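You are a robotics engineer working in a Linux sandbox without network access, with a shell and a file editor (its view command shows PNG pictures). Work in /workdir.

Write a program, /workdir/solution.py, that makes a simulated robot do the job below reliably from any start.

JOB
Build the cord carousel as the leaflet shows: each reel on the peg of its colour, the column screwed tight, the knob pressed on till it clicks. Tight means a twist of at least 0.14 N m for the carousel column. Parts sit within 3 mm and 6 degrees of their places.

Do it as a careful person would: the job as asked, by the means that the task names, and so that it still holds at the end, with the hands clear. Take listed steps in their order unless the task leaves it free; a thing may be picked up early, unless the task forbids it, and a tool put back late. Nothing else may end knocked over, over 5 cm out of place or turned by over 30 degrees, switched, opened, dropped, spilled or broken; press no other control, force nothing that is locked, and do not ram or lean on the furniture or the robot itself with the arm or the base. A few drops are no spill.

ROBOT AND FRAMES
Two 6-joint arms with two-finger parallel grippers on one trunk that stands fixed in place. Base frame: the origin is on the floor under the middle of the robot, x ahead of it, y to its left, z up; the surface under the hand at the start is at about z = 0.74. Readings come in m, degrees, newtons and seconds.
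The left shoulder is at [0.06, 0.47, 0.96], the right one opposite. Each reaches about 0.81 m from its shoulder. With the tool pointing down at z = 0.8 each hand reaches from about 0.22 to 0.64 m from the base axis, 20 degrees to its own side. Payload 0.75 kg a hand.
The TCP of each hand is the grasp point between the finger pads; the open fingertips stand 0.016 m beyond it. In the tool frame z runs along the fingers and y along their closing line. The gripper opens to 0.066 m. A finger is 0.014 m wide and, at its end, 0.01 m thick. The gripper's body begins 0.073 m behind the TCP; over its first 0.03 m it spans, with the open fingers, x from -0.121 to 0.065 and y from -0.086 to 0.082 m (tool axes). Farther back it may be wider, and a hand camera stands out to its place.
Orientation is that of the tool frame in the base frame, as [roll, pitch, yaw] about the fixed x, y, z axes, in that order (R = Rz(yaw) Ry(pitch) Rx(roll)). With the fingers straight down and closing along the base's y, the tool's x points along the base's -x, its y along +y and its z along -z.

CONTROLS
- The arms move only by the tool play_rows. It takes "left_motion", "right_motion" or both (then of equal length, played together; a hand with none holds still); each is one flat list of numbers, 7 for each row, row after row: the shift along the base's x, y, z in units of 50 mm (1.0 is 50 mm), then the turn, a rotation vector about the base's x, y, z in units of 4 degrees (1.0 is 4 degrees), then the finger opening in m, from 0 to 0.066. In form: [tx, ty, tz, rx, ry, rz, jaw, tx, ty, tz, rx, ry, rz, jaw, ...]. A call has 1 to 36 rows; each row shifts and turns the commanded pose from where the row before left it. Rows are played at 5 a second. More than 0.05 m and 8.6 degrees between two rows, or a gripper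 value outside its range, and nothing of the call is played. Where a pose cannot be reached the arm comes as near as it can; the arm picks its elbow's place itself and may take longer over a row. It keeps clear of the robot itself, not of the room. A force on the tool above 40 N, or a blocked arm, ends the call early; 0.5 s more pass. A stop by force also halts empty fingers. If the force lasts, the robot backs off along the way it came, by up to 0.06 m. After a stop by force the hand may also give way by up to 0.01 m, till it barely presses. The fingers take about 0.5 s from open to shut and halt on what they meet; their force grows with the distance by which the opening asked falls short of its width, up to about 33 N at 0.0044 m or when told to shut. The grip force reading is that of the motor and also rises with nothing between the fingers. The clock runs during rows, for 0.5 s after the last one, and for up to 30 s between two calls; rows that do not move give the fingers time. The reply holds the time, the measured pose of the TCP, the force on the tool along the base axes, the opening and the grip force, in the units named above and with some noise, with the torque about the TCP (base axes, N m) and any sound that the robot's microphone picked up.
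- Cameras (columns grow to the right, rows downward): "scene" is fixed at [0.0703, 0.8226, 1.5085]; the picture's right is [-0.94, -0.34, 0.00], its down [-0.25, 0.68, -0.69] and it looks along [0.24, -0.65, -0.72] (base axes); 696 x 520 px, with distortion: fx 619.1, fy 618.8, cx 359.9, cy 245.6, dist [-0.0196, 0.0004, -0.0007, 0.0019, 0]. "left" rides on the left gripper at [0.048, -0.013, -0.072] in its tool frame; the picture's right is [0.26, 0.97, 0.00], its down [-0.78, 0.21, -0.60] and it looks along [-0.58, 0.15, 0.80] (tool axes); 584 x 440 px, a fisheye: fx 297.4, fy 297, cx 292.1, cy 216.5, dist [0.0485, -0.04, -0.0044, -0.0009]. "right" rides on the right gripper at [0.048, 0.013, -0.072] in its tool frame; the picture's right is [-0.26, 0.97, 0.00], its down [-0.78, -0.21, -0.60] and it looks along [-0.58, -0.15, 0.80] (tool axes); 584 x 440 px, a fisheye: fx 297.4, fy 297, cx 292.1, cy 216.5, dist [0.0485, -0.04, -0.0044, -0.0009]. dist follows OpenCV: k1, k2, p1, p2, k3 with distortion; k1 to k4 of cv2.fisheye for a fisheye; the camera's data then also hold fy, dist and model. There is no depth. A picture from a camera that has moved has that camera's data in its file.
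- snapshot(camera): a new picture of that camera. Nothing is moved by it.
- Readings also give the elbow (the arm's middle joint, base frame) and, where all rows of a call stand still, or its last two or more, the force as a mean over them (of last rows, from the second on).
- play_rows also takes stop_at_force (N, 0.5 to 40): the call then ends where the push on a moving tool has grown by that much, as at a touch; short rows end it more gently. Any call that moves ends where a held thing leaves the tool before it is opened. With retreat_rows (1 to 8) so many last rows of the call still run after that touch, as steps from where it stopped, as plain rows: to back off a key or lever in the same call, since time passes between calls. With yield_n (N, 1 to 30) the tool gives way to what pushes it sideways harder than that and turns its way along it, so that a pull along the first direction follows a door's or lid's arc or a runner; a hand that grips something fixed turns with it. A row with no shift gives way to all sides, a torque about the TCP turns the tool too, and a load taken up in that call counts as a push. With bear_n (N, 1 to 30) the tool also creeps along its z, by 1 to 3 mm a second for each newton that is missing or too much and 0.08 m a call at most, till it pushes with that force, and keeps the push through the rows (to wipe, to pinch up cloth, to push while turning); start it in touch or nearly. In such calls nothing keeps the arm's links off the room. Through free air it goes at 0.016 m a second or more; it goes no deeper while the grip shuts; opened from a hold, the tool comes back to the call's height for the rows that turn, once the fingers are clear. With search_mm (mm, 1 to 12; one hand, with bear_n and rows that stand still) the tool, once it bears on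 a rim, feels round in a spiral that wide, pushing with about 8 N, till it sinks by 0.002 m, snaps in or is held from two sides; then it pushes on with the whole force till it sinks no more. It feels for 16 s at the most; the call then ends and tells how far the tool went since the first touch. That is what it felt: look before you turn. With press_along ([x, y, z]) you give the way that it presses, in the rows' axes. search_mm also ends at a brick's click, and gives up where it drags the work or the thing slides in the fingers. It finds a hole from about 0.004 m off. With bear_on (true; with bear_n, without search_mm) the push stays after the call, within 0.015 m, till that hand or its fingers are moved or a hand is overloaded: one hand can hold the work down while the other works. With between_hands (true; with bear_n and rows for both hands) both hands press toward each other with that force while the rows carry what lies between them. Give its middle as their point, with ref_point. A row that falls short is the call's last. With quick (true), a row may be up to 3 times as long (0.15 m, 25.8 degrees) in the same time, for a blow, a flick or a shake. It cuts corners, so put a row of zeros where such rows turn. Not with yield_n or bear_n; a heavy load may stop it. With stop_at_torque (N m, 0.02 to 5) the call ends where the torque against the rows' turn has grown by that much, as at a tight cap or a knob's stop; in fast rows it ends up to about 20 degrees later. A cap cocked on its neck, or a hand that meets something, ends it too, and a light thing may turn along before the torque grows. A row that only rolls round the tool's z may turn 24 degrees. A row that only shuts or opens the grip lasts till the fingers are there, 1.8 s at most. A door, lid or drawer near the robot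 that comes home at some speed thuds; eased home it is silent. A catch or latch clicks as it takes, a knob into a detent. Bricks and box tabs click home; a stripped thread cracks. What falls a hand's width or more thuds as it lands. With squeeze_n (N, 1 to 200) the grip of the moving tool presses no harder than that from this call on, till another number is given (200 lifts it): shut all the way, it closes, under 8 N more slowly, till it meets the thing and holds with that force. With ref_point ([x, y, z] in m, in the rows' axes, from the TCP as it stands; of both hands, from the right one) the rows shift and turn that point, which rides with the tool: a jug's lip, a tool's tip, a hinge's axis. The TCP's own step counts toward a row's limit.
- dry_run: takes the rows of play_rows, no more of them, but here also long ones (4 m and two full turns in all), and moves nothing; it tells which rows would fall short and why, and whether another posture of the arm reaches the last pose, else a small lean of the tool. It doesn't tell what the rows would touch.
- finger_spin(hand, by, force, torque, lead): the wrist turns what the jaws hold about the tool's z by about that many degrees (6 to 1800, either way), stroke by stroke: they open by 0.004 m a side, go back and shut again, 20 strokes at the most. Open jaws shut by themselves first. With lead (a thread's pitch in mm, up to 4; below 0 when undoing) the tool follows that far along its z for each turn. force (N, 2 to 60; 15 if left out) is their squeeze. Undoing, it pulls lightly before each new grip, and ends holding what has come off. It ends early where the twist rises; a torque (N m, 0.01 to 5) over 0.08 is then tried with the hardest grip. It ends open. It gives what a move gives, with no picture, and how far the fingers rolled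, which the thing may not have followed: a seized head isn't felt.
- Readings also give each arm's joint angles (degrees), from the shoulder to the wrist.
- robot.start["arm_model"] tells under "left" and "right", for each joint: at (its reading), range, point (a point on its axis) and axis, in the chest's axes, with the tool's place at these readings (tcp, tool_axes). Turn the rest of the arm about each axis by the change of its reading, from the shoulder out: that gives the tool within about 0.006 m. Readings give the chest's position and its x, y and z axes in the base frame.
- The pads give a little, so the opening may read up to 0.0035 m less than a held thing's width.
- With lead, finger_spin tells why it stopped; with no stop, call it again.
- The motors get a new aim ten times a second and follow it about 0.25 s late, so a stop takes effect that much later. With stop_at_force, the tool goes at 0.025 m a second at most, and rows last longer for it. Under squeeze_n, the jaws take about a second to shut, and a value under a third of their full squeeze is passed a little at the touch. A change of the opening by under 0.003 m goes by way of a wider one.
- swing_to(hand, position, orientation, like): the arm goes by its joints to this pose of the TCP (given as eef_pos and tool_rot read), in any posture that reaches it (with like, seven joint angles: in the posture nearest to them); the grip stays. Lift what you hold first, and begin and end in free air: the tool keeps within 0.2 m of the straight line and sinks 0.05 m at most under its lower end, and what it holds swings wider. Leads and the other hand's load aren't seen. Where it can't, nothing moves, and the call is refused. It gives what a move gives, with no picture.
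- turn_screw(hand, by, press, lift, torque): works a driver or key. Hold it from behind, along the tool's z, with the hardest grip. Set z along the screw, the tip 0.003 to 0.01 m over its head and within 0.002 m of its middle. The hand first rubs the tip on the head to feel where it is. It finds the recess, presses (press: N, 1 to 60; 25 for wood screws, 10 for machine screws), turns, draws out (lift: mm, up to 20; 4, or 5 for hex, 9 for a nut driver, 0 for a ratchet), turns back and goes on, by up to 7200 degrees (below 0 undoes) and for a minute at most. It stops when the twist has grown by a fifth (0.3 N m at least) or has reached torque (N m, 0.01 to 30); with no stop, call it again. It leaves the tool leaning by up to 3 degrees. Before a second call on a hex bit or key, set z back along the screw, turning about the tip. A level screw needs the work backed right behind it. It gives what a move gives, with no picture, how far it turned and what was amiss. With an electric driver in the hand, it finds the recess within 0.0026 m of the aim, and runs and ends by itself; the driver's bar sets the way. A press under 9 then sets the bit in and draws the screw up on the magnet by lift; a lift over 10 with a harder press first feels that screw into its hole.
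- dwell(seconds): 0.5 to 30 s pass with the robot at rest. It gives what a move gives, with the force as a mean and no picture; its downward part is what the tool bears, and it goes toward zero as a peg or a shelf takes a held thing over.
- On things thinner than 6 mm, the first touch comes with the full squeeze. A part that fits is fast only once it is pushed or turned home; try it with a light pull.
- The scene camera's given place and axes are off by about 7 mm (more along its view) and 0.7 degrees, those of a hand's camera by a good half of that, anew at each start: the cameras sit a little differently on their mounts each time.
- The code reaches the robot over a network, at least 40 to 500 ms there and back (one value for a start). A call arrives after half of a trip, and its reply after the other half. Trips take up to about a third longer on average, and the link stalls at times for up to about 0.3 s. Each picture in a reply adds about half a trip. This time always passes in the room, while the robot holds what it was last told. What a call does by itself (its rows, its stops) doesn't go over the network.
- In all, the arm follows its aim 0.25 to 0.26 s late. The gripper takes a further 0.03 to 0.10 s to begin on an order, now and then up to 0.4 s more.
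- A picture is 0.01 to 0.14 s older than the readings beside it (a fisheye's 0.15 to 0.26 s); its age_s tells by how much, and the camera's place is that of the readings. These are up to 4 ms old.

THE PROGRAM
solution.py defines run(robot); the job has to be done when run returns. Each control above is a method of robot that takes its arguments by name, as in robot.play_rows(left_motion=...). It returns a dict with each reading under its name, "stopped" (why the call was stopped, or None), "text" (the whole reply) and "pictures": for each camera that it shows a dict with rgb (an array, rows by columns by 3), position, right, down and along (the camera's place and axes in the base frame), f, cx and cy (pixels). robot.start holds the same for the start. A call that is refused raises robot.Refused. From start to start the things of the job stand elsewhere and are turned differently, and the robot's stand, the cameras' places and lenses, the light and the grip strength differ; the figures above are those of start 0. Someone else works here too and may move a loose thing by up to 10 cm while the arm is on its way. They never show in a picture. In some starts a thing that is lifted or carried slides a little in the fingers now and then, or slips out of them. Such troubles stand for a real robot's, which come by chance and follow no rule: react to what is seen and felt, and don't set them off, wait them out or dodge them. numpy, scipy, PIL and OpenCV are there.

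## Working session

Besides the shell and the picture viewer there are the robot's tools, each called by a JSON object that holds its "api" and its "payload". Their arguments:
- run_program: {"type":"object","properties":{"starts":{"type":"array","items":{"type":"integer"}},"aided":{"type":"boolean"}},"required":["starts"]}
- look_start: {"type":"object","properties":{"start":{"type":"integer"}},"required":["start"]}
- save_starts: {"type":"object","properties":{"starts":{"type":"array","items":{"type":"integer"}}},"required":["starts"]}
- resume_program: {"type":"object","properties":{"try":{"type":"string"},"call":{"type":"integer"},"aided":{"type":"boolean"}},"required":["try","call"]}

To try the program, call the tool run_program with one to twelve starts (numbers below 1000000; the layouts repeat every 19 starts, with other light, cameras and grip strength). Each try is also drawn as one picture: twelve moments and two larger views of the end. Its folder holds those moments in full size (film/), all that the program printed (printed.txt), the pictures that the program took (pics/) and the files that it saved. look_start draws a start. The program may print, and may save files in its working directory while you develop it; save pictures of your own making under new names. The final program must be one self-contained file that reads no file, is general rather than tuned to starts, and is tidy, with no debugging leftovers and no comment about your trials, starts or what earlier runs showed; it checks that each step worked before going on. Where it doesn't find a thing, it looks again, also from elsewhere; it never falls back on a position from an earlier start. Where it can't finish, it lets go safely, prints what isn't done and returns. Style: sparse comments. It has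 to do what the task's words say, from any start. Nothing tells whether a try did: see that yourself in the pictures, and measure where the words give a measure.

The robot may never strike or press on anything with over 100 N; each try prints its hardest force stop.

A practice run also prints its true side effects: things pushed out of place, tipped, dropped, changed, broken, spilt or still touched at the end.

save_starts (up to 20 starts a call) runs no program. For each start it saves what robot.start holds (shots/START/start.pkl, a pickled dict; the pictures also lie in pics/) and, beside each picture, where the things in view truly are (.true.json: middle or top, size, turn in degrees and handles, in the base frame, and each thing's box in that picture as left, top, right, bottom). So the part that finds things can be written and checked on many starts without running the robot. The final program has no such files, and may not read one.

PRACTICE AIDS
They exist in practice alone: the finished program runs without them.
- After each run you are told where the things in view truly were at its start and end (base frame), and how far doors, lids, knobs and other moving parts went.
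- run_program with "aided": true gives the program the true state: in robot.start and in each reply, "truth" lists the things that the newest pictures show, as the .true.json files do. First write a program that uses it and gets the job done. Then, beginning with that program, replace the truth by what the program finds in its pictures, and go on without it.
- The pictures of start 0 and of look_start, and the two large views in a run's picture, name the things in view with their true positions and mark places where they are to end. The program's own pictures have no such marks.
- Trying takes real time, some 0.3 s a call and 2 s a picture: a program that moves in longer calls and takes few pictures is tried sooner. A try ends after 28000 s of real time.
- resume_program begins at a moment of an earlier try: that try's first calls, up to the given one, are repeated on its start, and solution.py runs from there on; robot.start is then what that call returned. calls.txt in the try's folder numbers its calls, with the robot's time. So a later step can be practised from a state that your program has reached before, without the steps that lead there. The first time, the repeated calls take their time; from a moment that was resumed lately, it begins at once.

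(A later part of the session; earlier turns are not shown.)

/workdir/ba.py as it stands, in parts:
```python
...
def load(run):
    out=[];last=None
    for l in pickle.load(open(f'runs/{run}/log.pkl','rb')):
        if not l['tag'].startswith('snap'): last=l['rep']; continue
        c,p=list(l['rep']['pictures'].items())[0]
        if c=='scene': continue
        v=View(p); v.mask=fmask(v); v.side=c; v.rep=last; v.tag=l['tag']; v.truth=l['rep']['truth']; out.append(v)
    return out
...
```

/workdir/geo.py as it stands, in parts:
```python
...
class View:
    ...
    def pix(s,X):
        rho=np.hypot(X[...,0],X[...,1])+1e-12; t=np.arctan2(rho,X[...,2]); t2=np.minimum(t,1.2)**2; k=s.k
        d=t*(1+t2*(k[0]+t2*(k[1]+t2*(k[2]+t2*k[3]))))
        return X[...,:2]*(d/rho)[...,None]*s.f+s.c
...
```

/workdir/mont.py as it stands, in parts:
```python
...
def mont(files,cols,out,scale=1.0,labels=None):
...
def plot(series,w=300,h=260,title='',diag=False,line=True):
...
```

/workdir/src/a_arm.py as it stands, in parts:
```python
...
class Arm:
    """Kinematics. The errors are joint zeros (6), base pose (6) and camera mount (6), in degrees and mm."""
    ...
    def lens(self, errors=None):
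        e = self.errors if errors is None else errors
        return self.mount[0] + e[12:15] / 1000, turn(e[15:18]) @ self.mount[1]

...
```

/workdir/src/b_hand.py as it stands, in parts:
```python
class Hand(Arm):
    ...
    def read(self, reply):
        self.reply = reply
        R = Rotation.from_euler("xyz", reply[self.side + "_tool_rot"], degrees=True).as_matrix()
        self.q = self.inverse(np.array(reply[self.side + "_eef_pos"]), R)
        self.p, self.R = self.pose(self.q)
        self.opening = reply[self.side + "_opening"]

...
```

{"api": "run_program", "payload": {"starts": [1,2,5,8,9,11,12,14], "aided": true}}

```text
start 1: the program ran to its end; ended at 116 s after 74 calls; force stops 0; side effects: none; picture: runs/007_start1/film.png
truly, at the start (base frame, m): carousel foot middle [0.424, 0.082, 0.775], turned -89.0 degrees; thrust ring middle [0.297, 0.001, 0.745], turned 82.0 degrees; large turntable middle [0.545, 0.31, 0.757], turned -70.0 degrees; satin cord reel middle [0.273, -0.202, 0.763], turned 155.0 degrees; satin cord reel middle [0.326, 0.234, 0.763], turned -39.0 degrees; satin cord reel middle [0.327, 0.443, 0.763], turned -60.0 degrees; satin cord reel middle [0.427, -0.286, 0.763], turned -40.0 degrees; satin cord reel middle [0.395, 0.32, 0.763], turned 70.0 degrees; small turntable middle [0.573, -0.182, 0.757], turned -94.0 degrees; satin cord reel middle [0.408, -0.183, 0.763], turned 172.0 degrees; satin cord reel middle [0.439, 0.485, 0.763], turned -18.0 degrees; satin cord reel middle [0.34, -0.09, 0.763], turned 140.0 degrees; satin cord reel middle [0.304, 0.358, 0.763], turned 30.0 degrees; satin cord reel middle [0.314, -0.301, 0.763], turned -61.0 degrees; carousel column middle [0.615, -0.012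, 0.787], turned -134.0 degrees; carousel knob middle [0.633, 0.145, 0.761], turned 4.0 degrees
truly, at the end (base frame, m): carousel foot middle [0.424, 0.082, 0.775], turned -89.0 degrees; thrust ring middle [0.297, 0.001, 0.745], turned 82.0 degrees; large turntable middle [0.545, 0.31, 0.757], turned -70.0 degrees; satin cord reel middle [0.273, -0.202, 0.763], turned 155.0 degrees; satin cord reel middle [0.326, 0.234, 0.763], turned -39.0 degrees; satin cord reel middle [0.327, 0.443, 0.763], turned -60.0 degrees; satin cord reel middle [0.427, -0.286, 0.763], turned -40.0 degrees; satin cord reel middle [0.395, 0.32, 0.763], turned 70.0 degrees; small turntable middle [0.573, -0.182, 0.757], turned -94.0 degrees; satin cord reel middle [0.408, -0.183, 0.763], turned 172.0 degrees; satin cord reel middle [0.439, 0.485, 0.763], turned -18.0 degrees; satin cord reel middle [0.34, -0.09, 0.763], turned 140.0 degrees; satin cord reel middle [0.304, 0.358, 0.763], turned 30.0 degrees; satin cord reel middle [0.314, -0.301, 0.763], turned -61.0 degrees; carousel column middle [0.615, -0.012, 0.787], turned -134.0 degrees; carousel knob middle [0.633, 0.145, 0.761], turned 4.0 degrees

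start 2: the program ran to its end; ended at 132 s after 74 calls; force stops 0; side effects: none; picture: runs/007_start2/film.png
truly, at the start (base frame, m): carousel foot middle [0.299, -0.031, 0.775], turned 1.0 degrees; thrust ring middle [0.359, 0.099, 0.745], turned 107.0 degrees; large turntable middle [0.557, 0.267, 0.757], turned -81.0 degrees; satin cord reel middle [0.283, -0.346, 0.763], turned 102.0 degrees; satin cord reel middle [0.241, 0.31, 0.763], turned -103.0 degrees; satin cord reel middle [0.363, 0.432, 0.763], turned -12.0 degrees; satin cord reel middle [0.266, -0.173, 0.763], turned -8.0 degrees; satin cord reel middle [0.441, 0.04, 0.763], turned 5.0 degrees; small turntable middle [0.442, -0.309, 0.757], turned 161.0 degrees; satin cord reel middle [0.423, -0.046, 0.763], turned -93.0 degrees; satin cord reel middle [0.379, 0.283, 0.763], turned -39.0 degrees; satin cord reel middle [0.586, -0.037, 0.763], turned -87.0 degrees; satin cord reel middle [0.388, 0.185, 0.763], turned -68.0 degrees; satin cord reel middle [0.273, -0.263, 0.763], turned 68.0 degrees; carousel column middle [0.519, -0.134, 0.787], turned -49.0 degrees; carousel knob middle [0.556, 0.069, 0.761], turned 124.0 degrees
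truly, at the end (base frame, m): carousel foot middle [0.299, -0.031, 0.775], turned 1.0 degrees; thrust ring middle [0.359, 0.099, 0.745], turned 107.0 degrees; large turntable middle [0.557, 0.267, 0.757], turned -81.0 degrees; satin cord reel middle [0.283, -0.346, 0.763], turned 102.0 degrees; satin cord reel middle [0.241, 0.31, 0.763], turned -103.0 degrees; satin cord reel middle [0.363, 0.432, 0.763], turned -12.0 degrees; satin cord reel middle [0.266, -0.173, 0.763], turned -8.0 degrees; satin cord reel middle [0.441, 0.04, 0.763], turned 5.0 degrees; small turntable middle [0.442, -0.309, 0.757], turned 161.0 degrees; satin cord reel middle [0.423, -0.046, 0.763], turned -93.0 degrees; satin cord reel middle [0.379, 0.283, 0.763], turned -39.0 degrees; satin cord reel middle [0.586, -0.037, 0.763], turned -87.0 degrees; satin cord reel middle [0.388, 0.185, 0.763], turned -68.0 degrees; satin cord reel middle [0.273, -0.263, 0.763], turned 68.0 degrees; carousel column middle [0.519, -0.134, 0.787], turned -49.0 degrees; carousel knob middle [0.556, 0.069, 0.761], turned 124.0 degrees

start 5: the program ran to its end; ended at 107 s after 74 calls; force stops 0; side effects: none; picture: runs/007_start5/film.png
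truly, at the start (base frame, m): carousel foot middle [0.41, 0.1, 0.775], turned -90.0 degrees; thrust ring middle [0.293, 0.086, 0.745], turned -61.0 degrees; large turntable middle [0.576, 0.35, 0.757], turned 173.0 degrees; satin cord reel middle [0.351, -0.087, 0.763], turned -162.0 degrees; satin cord reel middle [0.275, 0.16, 0.763], turned -143.0 degrees; satin cord reel middle [0.303, 0.456, 0.763], turned 142.0 degrees; satin cord reel middle [0.438, -0.292, 0.763], turned -131.0 degrees; satin cord reel middle [0.421, 0.251, 0.763], turned -71.0 degrees; small turntable middle [0.585, -0.127, 0.757], turned 8.0 degrees; satin cord reel middle [0.287, -0.012, 0.763], turned 105.0 degrees; satin cord reel middle [0.401, 0.361, 0.763], turned -41.0 degrees; satin cord reel middle [0.413, -0.168, 0.763], turned 13.0 degrees; satin cord reel middle [0.309, 0.37, 0.763], turned 31.0 degrees; satin cord reel middle [0.311, -0.17, 0.763], turned -138.0 degrees; carousel column middle [0.547, 0.029, 0.787], turned -101.0 degrees; carousel knob middle [0.641, 0.088, 0.761], turned 44.0 degrees
truly, at the end (base frame, m): carousel foot middle [0.41, 0.1, 0.775], turned -90.0 degrees; thrust ring middle [0.293, 0.086, 0.745], turned -61.0 degrees; large turntable middle [0.576, 0.35, 0.757], turned 173.0 degrees; satin cord reel middle [0.351, -0.087, 0.763], turned -162.0 degrees; satin cord reel middle [0.275, 0.16, 0.763], turned -143.0 degrees; satin cord reel middle [0.303, 0.456, 0.763], turned 142.0 degrees; satin cord reel middle [0.438, -0.292, 0.763], turned -131.0 degrees; satin cord reel middle [0.421, 0.251, 0.763], turned -71.0 degrees; small turntable middle [0.585, -0.127, 0.757], turned 8.0 degrees; satin cord reel middle [0.287, -0.012, 0.763],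 turned 105.0 degrees; satin cord reel middle [0.401, 0.361, 0.763], turned -41.0 degrees; satin cord reel middle [0.413, -0.168, 0.763], turned 13.0 degrees; satin cord reel middle [0.309, 0.37, 0.763], turned 31.0 degrees; satin cord reel middle [0.311, -0.17, 0.763], turned -138.0 degrees; carousel column middle [0.547, 0.029, 0.787], turned -101.0 degrees; carousel knob middle [0.641, 0.088, 0.761], turned 44.0 degrees

start 8: the program ran to its end; ended at 141 s after 74 calls; force stops 0; side effects: none; picture: runs/007_start8/film.png
truly, at the start (base frame, m): carousel foot middle [0.36, 0.052, 0.775], turned -88.0 degrees; thrust ring middle [0.541, 0.107, 0.745], turned -114.0 degrees; large turntable middle [0.52, 0.264, 0.757], turned 84.0 degrees; satin cord reel middle [0.243, -0.169, 0.763], turned -147.0 degrees; satin cord reel middle [0.233, 0.131, 0.763], turned -170.0 degrees; satin cord reel middle [0.236, 0.376, 0.763], turned -167.0 degrees; satin cord reel middle [0.248, -0.265, 0.763], turned -9.0 degrees; satin cord reel middle [0.351, 0.259, 0.763], turned 68.0 degrees; small turntable middle [0.536, -0.217, 0.757], turned -80.0 degrees; satin cord reel middle [0.302, -0.075, 0.763], turned -85.0 degrees; satin cord reel middle [0.329, 0.44, 0.763], turned -69.0 degrees; satin cord reel middle [0.374, -0.152, 0.763], turned 11.0 degrees; satin cord reel middle [0.266, 0.234, 0.763], turned 46.0 degrees; satin cord reel middle [0.363, -0.363, 0.763], turned -98.0 degrees; carousel column middle [0.62, 0.002, 0.787], turned 85.0 degrees; carousel knob middle [0.559, 0.039, 0.761], turned -8.0 degrees
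truly, at the end (base frame, m): carousel foot middle [0.36, 0.052, 0.775], turned -88.0 degrees; thrust ring middle [0.541, 0.107, 0.745], turned -114.0 degrees; large turntable middle [0.52, 0.264, 0.757], turned 84.0 degrees; satin cord reel middle [0.243, -0.169, 0.763], turned -147.0 degrees; satin cord reel middle [0.233, 0.131, 0.763], turned -170.0 degrees; satin cord reel middle [0.236, 0.376, 0.763], turned -167.0 degrees; satin cord reel middle [0.248, -0.265, 0.763], turned -9.0 degrees; satin cord reel middle [0.351, 0.259, 0.763], turned 68.0 degrees; small turntable middle [0.536, -0.217, 0.757], turned -80.0 degrees; satin cord reel middle [0.302, -0.075, 0.763], turned -85.0 degrees; satin cord reel middle [0.329, 0.44, 0.763], turned -69.0 degrees; satin cord reel middle [0.374, -0.152, 0.763], turned 11.0 degrees; satin cord reel middle [0.266, 0.234, 0.763], turned 46.0 degrees; satin cord reel middle [0.363, -0.363, 0.763], turned -98.0 degrees; carousel column middle [0.62, 0.002, 0.787], turned 85.0 degrees; carousel knob middle [0.559, 0.039, 0.761], turned -8.0 degrees

start 9: the program ran to its end; ended at 116 s after 74 calls; force stops 0; side effects: none; picture: runs/007_start9/film.png
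truly, at the start (base frame, m): carousel foot middle [0.46, 0.05, 0.775], turned -90.0 degrees; thrust ring middle [0.331, 0.041, 0.745], turned -164.0 degrees; large turntable middle [0.627, 0.254, 0.757], turned 8.0 degrees; satin cord reel middle [0.431, -0.375, 0.763], turned -92.0 degrees; satin cord reel middle [0.322, 0.238, 0.763], turned -41.0 degrees; satin cord reel middle [0.408, 0.321, 0.763], turned -156.0 degrees; satin cord reel middle [0.358, -0.177, 0.763], turned 148.0 degrees; satin cord reel middle [0.45, 0.216, 0.763], turned 71.0 degrees; small turntable middle [0.619, -0.294, 0.757], turned -151.0 degrees; satin cord reel middle [0.358, -0.094, 0.763], turned -32.0 degrees; satin cord reel middle [0.519, 0.458, 0.763], turned 99.0 degrees; satin cord reel middle [0.451, -0.101, 0.763], turned -29.0 degrees; satin cord reel middle [0.387, 0.415, 0.763], turned -51.0 degrees; satin cord reel middle [0.36, -0.294, 0.763], turned -67.0 degrees; carousel column middle [0.59, -0.059, 0.787], turned 94.0 degrees; carousel knob middle [0.616, 0.062, 0.761], turned 128.0 degrees
truly, at the end (base frame, m): carousel foot middle [0.46, 0.05, 0.775], turned -90.0 degrees; thrust ring middle [0.331, 0.041, 0.745], turned -164.0 degrees; large turntable middle [0.627, 0.254, 0.757], turned 8.0 degrees; satin cord reel middle [0.431, -0.375, 0.763], turned -92.0 degrees; satin cord reel middle [0.322, 0.238, 0.763], turned -41.0 degrees; satin cord reel middle [0.408, 0.321, 0.763], turned -156.0 degrees; satin cord reel middle [0.358, -0.177, 0.763], turned 148.0 degrees; satin cord reel middle [0.45, 0.216, 0.763], turned 71.0 degrees; small turntable middle [0.619, -0.294, 0.757], turned -151.0 degrees; satin cord reel middle [0.358, -0.094, 0.763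], turned -32.0 degrees; satin cord reel middle [0.519, 0.458, 0.763], turned 99.0 degrees; satin cord reel middle [0.451, -0.101, 0.763], turned -29.0 degrees; satin cord reel middle [0.387, 0.415, 0.763], turned -51.0 degrees; satin cord reel middle [0.36, -0.294, 0.763], turned -67.0 degrees; carousel column middle [0.59, -0.059, 0.787], turned 94.0 degrees; carousel knob middle [0.616, 0.062, 0.761], turned 128.0 degrees

start 11: the program ran to its end; ended at 117 s after 74 calls; force stops 0; side effects: none; picture: runs/007_start11/film.png
truly, at the start (base frame, m): carousel foot middle [0.352, 0.158, 0.775], turned -89.0 degrees; thrust ring middle [0.477, 0.188, 0.745], turned 167.0 degrees; large turntable middle [0.585, 0.427, 0.757], turned 10.0 degrees; satin cord reel middle [0.267, -0.144, 0.763], turned -98.0 degrees; satin cord reel middle [0.604, 0.113, 0.763], turned 45.0 degrees; satin cord reel middle [0.285, 0.544, 0.763], turned -137.0 degrees; satin cord reel middle [0.359, -0.155, 0.763], turned 11.0 degrees; satin cord reel middle [0.369, 0.419, 0.763], turned 79.0 degrees; small turntable middle [0.511, -0.156, 0.757], turned 177.0 degrees; satin cord reel middle [0.259, -0.006, 0.763], turned -94.0 degrees; satin cord reel middle [0.383, 0.299, 0.763], turned -161.0 degrees; satin cord reel middle [0.436, 0.012, 0.763], turned 18.0 degrees; satin cord reel middle [0.293, 0.294, 0.763], turned 25.0 degrees; satin cord reel middle [0.3, -0.239, 0.763], turned 15.0 degrees; carousel column middle [0.52, 0.05, 0.787], turned 6.0 degrees; carousel knob middle [0.341, 0.003, 0.761], turned 73.0 degrees
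truly, at the end (base frame, m): carousel foot middle [0.352, 0.158, 0.775], turned -89.0 degrees; thrust ring middle [0.477, 0.188, 0.745], turned 167.0 degrees; large turntable middle [0.585, 0.427, 0.757], turned 10.0 degrees; satin cord reel middle [0.267, -0.144, 0.763], turned -98.0 degrees; satin cord reel middle [0.604, 0.113, 0.763], turned 45.0 degrees; satin cord reel middle [0.285, 0.544, 0.763], turned -137.0 degrees; satin cord reel middle [0.359, -0.155, 0.763], turned 11.0 degrees; satin cord reel middle [0.369, 0.419, 0.763], turned 79.0 degrees; small turntable middle [0.511, -0.156, 0.757], turned 177.0 degrees; satin cord reel middle [0.259, -0.006, 0.763], turned -94.0 degrees; satin cord reel middle [0.383, 0.299, 0.763], turned -161.0 degrees; satin cord reel middle [0.436, 0.012, 0.763], turned 18.0 degrees; satin cord reel middle [0.293, 0.294, 0.763], turned 25.0 degrees; satin cord reel middle [0.3, -0.239, 0.763], turned 15.0 degrees; carousel column middle [0.52, 0.05, 0.787], turned 6.0 degrees; carousel knob middle [0.341, 0.003, 0.761], turned 73.0 degrees

start 12: the program ran to its end; ended at 106 s after 74 calls; force stops 0; side effects: none; picture: runs/007_start12/film.png
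truly, at the start (base frame, m): carousel foot middle [0.396, 0.136, 0.775], turned -97.0 degrees; thrust ring middle [0.533, 0.073, 0.745], turned -52.0 degrees; large turntable middle [0.548, 0.369, 0.757], turned -1.0 degrees; satin cord reel middle [0.24, 0.197, 0.763], turned 118.0 degrees; satin cord reel middle [0.26, 0.288, 0.763], turned -62.0 degrees; satin cord reel middle [0.264, 0.467, 0.763], turned -168.0 degrees; satin cord reel middle [0.514, -0.226, 0.763], turned -33.0 degrees; satin cord reel middle [0.399, 0.543, 0.763], turned -109.0 degrees; small turntable middle [0.414, -0.075, 0.757], turned -96.0 degrees; satin cord reel middle [0.371, 0.326, 0.763], turned 56.0 degrees; satin cord reel middle [0.366, 0.455, 0.763], turned -65.0 degrees; satin cord reel middle [0.37, -0.279, 0.763], turned -128.0 degrees; satin cord reel middle [0.261, 0.385, 0.763], turned 27.0 degrees; satin cord reel middle [0.253, -0.001, 0.763], turned 139.0 degrees; carousel column middle [0.613, 0.151, 0.787], turned 25.0 degrees; carousel knob middle [0.543, 0.201, 0.761], turned -106.0 degrees
truly, at the end (base frame, m): carousel foot middle [0.396, 0.136, 0.775], turned -97.0 degrees; thrust ring middle [0.533, 0.073, 0.745], turned -52.0 degrees; large turntable middle [0.548, 0.369, 0.757], turned -1.0 degrees; satin cord reel middle [0.24, 0.197, 0.763], turned 118.0 degrees; satin cord reel middle [0.26, 0.288, 0.763], turned -62.0 degrees; satin cord reel middle [0.264, 0.467, 0.763], turned -168.0 degrees; satin cord reel middle [0.514, -0.226, 0.763], turned -33.0 degrees; satin cord reel middle [0.399, 0.543, 0.763], turned -109.0 degrees; small turntable middle [0.414, -0.075, 0.757], turned -96.0 degrees; satin cord reel middle [0.371, 0.326, 0.763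], turned 56.0 degrees; satin cord reel middle [0.366, 0.455, 0.763], turned -65.0 degrees; satin cord reel middle [0.37, -0.279, 0.763], turned -128.0 degrees; satin cord reel middle [0.261, 0.385, 0.763], turned 27.0 degrees; satin cord reel middle [0.253, -0.001, 0.763], turned 139.0 degrees; carousel column middle [0.613, 0.151, 0.787], turned 25.0 degrees; carousel knob middle [0.543, 0.201, 0.761], turned -106.0 degrees

start 14: the program ran to its end; ended at 131 s after 74 calls; force stops 0; side effects: none; picture: runs/007_start14/film.png
truly, at the start (base frame, m): carousel foot middle [0.46, 0.15, 0.775], turned -90.0 degrees; thrust ring middle [0.451, 0.427, 0.745], turned 49.0 degrees; large turntable middle [0.65, 0.421, 0.757], turned 91.0 degrees; satin cord reel middle [0.339, 0.069, 0.763], turned -178.0 degrees; satin cord reel middle [0.356, 0.316, 0.763], turned 79.0 degrees; satin cord reel middle [0.387, 0.516, 0.763], turned -171.0 degrees; satin cord reel middle [0.465, -0.256, 0.763], turned 155.0 degrees; satin cord reel middle [0.454, 0.321, 0.763], turned -171.0 degrees; small turntable middle [0.612, -0.069, 0.757], turned 95.0 degrees; satin cord reel middle [0.35, -0.056, 0.763], turned -171.0 degrees; satin cord reel middle [0.471, 0.565, 0.763], turned -119.0 degrees; satin cord reel middle [0.462, -0.06, 0.763], turned 88.0 degrees; satin cord reel middle [0.364, 0.403, 0.763], turned -170.0 degrees; satin cord reel middle [0.452, -0.172, 0.763], turned 145.0 degrees; carousel column middle [0.6, 0.152, 0.787], turned -141.0 degrees; carousel knob middle [0.572, 0.245, 0.761], turned -6.0 degrees
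truly, at the end (base frame, m): carousel foot middle [0.46, 0.15, 0.775], turned -90.0 degrees; thrust ring middle [0.451, 0.427, 0.745], turned 49.0 degrees; large turntable middle [0.65, 0.421, 0.757], turned 91.0 degrees; satin cord reel middle [0.339, 0.069, 0.763], turned -178.0 degrees; satin cord reel middle [0.356, 0.316, 0.763], turned 79.0 degrees; satin cord reel middle [0.387, 0.516, 0.763], turned -171.0 degrees; satin cord reel middle [0.465, -0.256, 0.763], turned 155.0 degrees; satin cord reel middle [0.454, 0.321, 0.763], turned -171.0 degrees; small turntable middle [0.612, -0.069, 0.757], turned 95.0 degrees; satin cord reel middle [0.35, -0.056, 0.763], turned -171.0 degrees; satin cord reel middle [0.471, 0.565, 0.763], turned -119.0 degrees; satin cord reel middle [0.462, -0.06, 0.763], turned 88.0 degrees; satin cord reel middle [0.364, 0.403, 0.763], turned -170.0 degrees; satin cord reel middle [0.452, -0.172, 0.763], turned 145.0 degrees; carousel column middle [0.6, 0.152, 0.787], turned -141.0 degrees; carousel knob middle [0.572, 0.245, 0.761], turned -6.0 degrees
```

```bash
cd /workdir; export OMP_NUM_THREADS=1; cat > h2.py <<'E'
import pickle,glob,numpy as np
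from mont import *
D=[k for f in glob.glob('runs/007*/log.pkl') for n,k,r in pickle.load(open(f,'rb')) if n=='step']
q0,c0,c,q=[np.array([d[k] for d in D]) for k in ('q0','c0','c','q')]; L=np.array([d['lags'] for d in D])
x=c+L.mean(1)-q0; y=q-q0
ims=[plot([(x[m,j],y[m,j]) for m in ((c-c0)[:,j]>0,(c-c0)[:,j]<0)],w=600,h=450,line=False,title=f'j{j} f={(L[:,0,j]-L[:,1,j]).mean()/2:.2f}') for j in range(6)]
mont(ims,3,'v/a.png')
E
python h2.py
```

```text
(no output)
```

View /workdir/v/a.png

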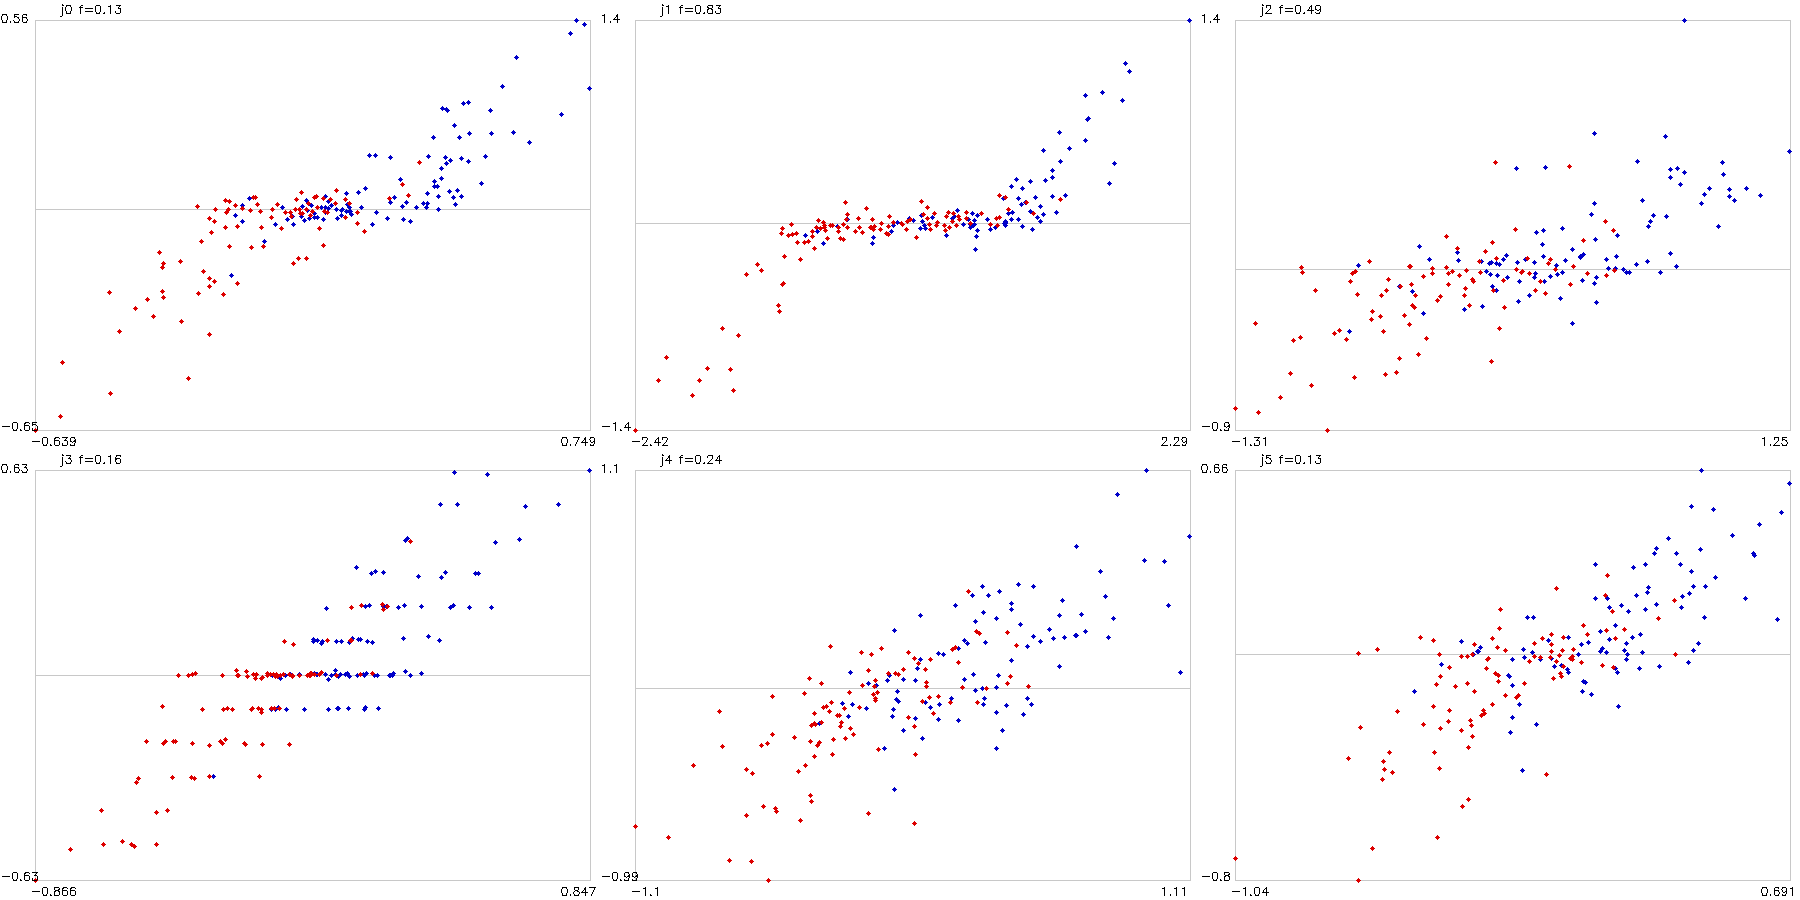

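```bash
cd /workdir; export OMP_NUM_THREADS=1; cat > fing.py <<'E'
exec(open('src/a_arm.py').read())
from geo import View
import pickle
from mont import mont
from scipy.optimize import minimize
np.set_printoptions(precision=1,suppress=True,linewidth=200)
D=[];last=None
for l in pickle.load(open('runs/003_start0/log.pkl','rb')):
    if not l['tag'].startswith('snap'): last=l['rep']; continue
    c,p=list(l['rep']['pictures'].items())[0]
    if c=='left': D.append((last['left_opening'],View(p)))
D=D[-6:]; print([d[0] for d in D])
A=Arm('left')
yy,xx=np.mgrid[:440,:584]; valid=np.hypot(xx-292,yy-216)<300; valid&=yy<400; valid[:130]=0
T=[]
for k,(j,v) in enumerate(D):
    m=(cv2.GaussianBlur(v.im.max(2),(0,0),.7)<85).astype(np.uint8); ok=valid.copy()
    if k: ok&=(xx>115)|(yy>290)
    n,lab=cv2.connectedComponents((1-m)); 
    m2=cv2.morphologyEx(m,cv2.MORPH_CLOSE,np.ones((5,5),np.uint8)); 
    for i in range(1,n):
        a=lab==i
        if a.sum()<3500 and abs(xx[a].mean()-290)>60: m2[a]=1
    T.append((m2>0,ok))
Z=[16,12,0,-20,-32,-40,-50,-60,-73]
def render(x,j,v):
    e=np.zeros(18); e[12:15]=x[:3]; e[15:18]=x[3:6]/5; p,R=A.lens(e); w=x[6:15]; t=x[15:24]; M=np.zeros((440,584),np.uint8)
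    zz=np.unique(np.r_[Z,np.arange(-73,16,6)]); W=np.interp(zz,Z[::-1],w[::-1]); Tt=np.interp(zz,Z[::-1],t[::-1]); s=np.linspace(-1,1,5)
    for sg in (-1,1):
        S=[np.vstack([np.c_[s*a,np.full(5,sg*(j*500+b)),np.full(5,z)] for b in (0,c/2,c)])/1000 for a,c,z in zip(W,Tt,zz)]
        U=[v.pix((P-p)@R) for P in S]
        for a,b in zip(U,U[1:]): cv2.fillConvexPoly(M,cv2.convexHull(np.round(np.vstack([a,b])*16).astype(np.int32)),255,cv2.LINE_AA,4)
    return M/255
x0=np.r_[np.zeros(6),[3,4,7,11,14,16,18,18,18],[4,8,12,20,28,38,42,42,42]]
f=lambda x:sum((abs(render(x,j,v)-m)*ok).sum() for (j,v),(m,ok) in zip(D,T))+20*(x[:6]**2).sum()
x=x0.astype(float); b=f(x)
for st in (3,2,2,1,1,1,.5,.5,.5,.25,.25):
    for i in range(len(x)):
        for s in (st,-st):
            while True:
                y=x.copy(); y[i]+=s; c=f(y)
                if c>=b: break
                x,b=y,c
print(b,x[:6],x[6:15],x[15:])
ims=[]
for j,v in D:
    im=v.rgb[:,:,::-1].copy(); im=(255*(im/255)**.6).astype(np.uint8); cv2.drawContours(im,cv2.findContours((render(x,j,v)>.5).astype(np.uint8),0,1)[0],-1,(0,255,0)); ims.append(im)
mont(ims,3,'v/a.png')
E
time python fing.py
```

```text
[0.0661, 0.0488, 0.0359, 0.0238, 0.0121, 0.0002]
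44395.03725490196 [ 0.   1.5  3.   2.2 -5.   2.2] [ 4.5  4.   7.  11.  13.2 13.8  8.   1.5 36.8] [ 0.5  5.5  9.8 19.5 24.8 49.8 49.8 44.8 42. ]
real	0m29.013s
user	0m28.751s
sys	0m0.229s
```

View /workdir/v/a.png

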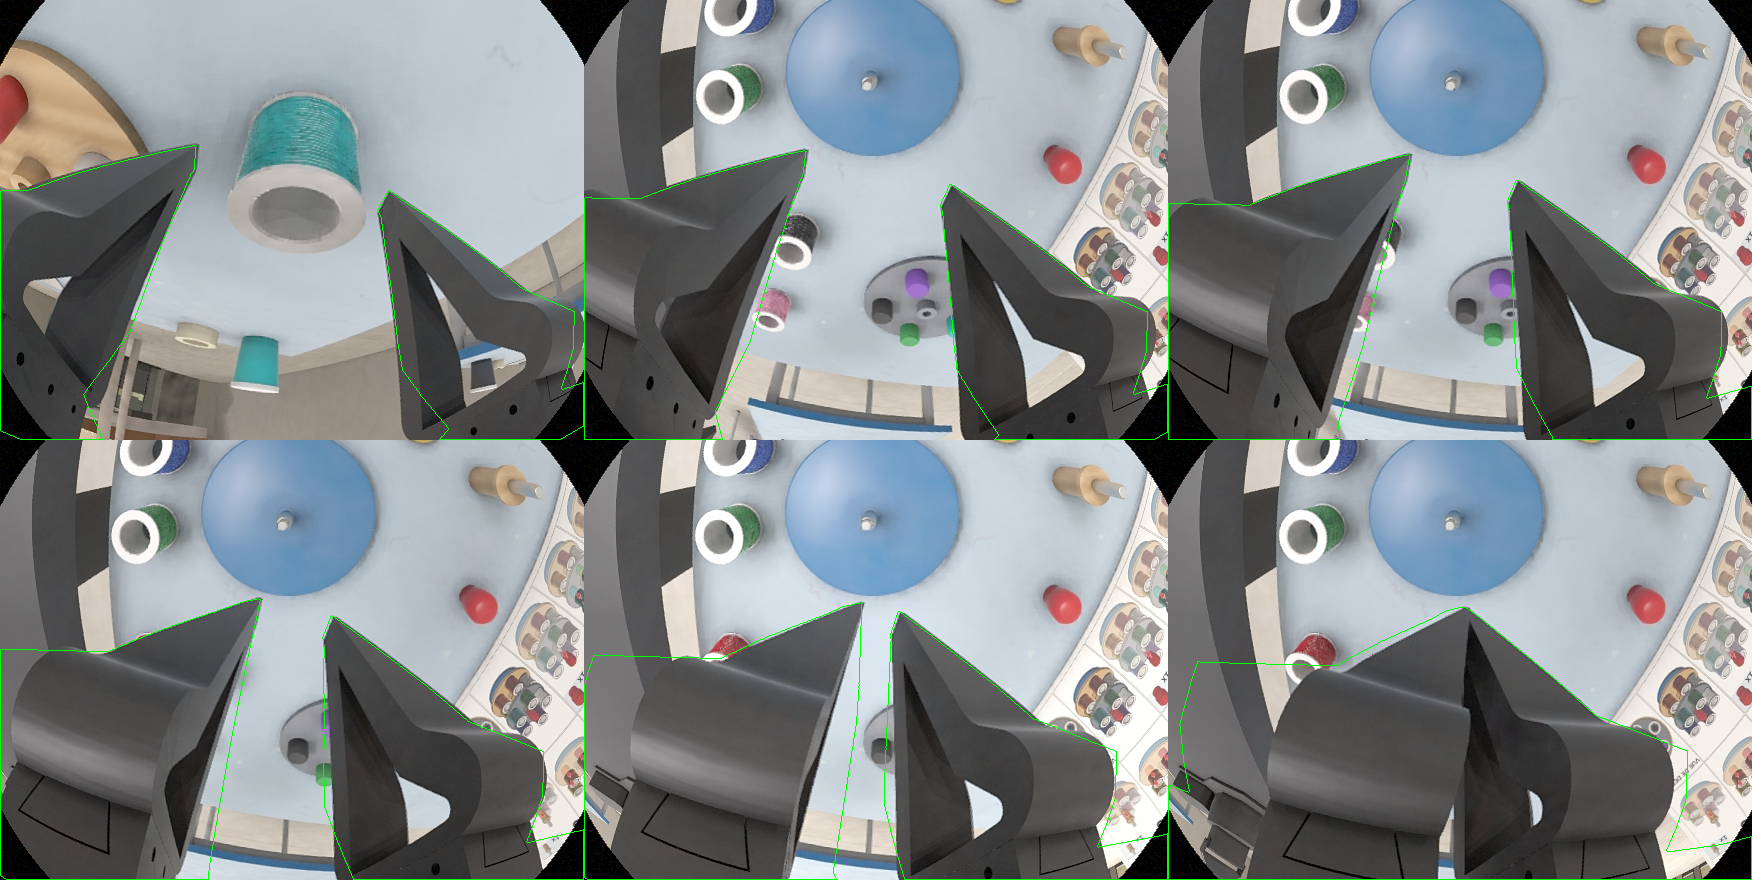

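```bash
cd /workdir; export OMP_NUM_THREADS=1; python - <<'E'
s=open('fing.py').read()
s=s.replace("Z=[16,12,0,-20,-32,-40,-50,-60,-73]","Z=[16,0,-20,-32,-40,-48,-58,-73]")
i=s.index("def render"); j=s.index("f=lambda x:sum")
s=s[:i]+'''def render(x,j,v):
    e=np.zeros(18); e[12:15]=x[:3]; e[15:18]=x[3:6]/5; p,R=A.lens(e); M=np.zeros((440,584),np.uint8)
    zz=np.unique(np.r_[Z,np.arange(-73,16,8)]); s=np.linspace(0,1,4)
    a=np.interp(zz,[-73,16],x[6:8]); c=np.interp(zz,[-73,0,16],[x[8],x[9],0]); t=np.interp(zz,[-73,-32,16],x[10:13]); b=np.interp(zz,Z[::-1],x[13:][::-1])
    for sg in (-1,1):
        S=[np.vstack([np.c_[a[i]+s*(b[i]-a[i]),np.full(4,sg*(j*500+y)),np.full(4,zz[i])] for y in (c[i],(c[i]+t[i])/2,t[i])])/1000 for i in range(len(zz))]
        U=[v.pix((P-p)@R) for P in S]
        for u,w in zip(U,U[1:]): cv2.fillConvexPoly(M,cv2.convexHull(np.round(np.vstack([u,w])*16).astype(np.int32)),255,cv2.LINE_AA,4)
    return M/255
x0=np.r_[np.zeros(6),-12,-4,6,0,28,20,3,[2,7,13,17,23,25,24,16]]
'''+s[j:]
s=s.replace("print(b,x[:6],x[6:15],x[15:])","print(b,x[:6],x[6:8],x[8:10],x[10:13],x[13:])")
s=s.replace("m=(cv2.GaussianBlur(v.im.max(2),(0,0),.7)<85).astype(np.uint8); ok=valid.copy()","m=(cv2.GaussianBlur(v.im.max(2),(0,0),.7)<88).astype(np.uint8); ok=valid.copy()")
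s=s.replace("if k: ok&=(xx>115)|(yy>290)","""if k>=3:
        P=np.array({3:[(0,210),(35,214),(14,240),(12,280),(25,305),(0,330)],4:[(0,200),(76,215),(50,250),(48,300),(58,330),(0,400)],5:[(0,200),(132,232),(105,280),(100,340),(50,440),(0,440)]}[k]); cv2.fillPoly(m,[P],0)
    if k: m[:[0,195,200,210,215,230][k],:110]=0""")
open('fing.py','w').write(s)
E
time python fing.py
```

```text
[0.0661, 0.0488, 0.0359, 0.0238, 0.0121, 0.0002]
35290.933333333334 [ 0.   0.   0.   0.5 -0.5 -1.5] [-35.8  -0.8] [8.5 1.2] [27.2 22.   1.2] [ 4.8  8.2 12.2 14.8 17.5 25.  24.   2.5]
real	0m20.438s
user	0m20.271s
sys	0m0.160s
```

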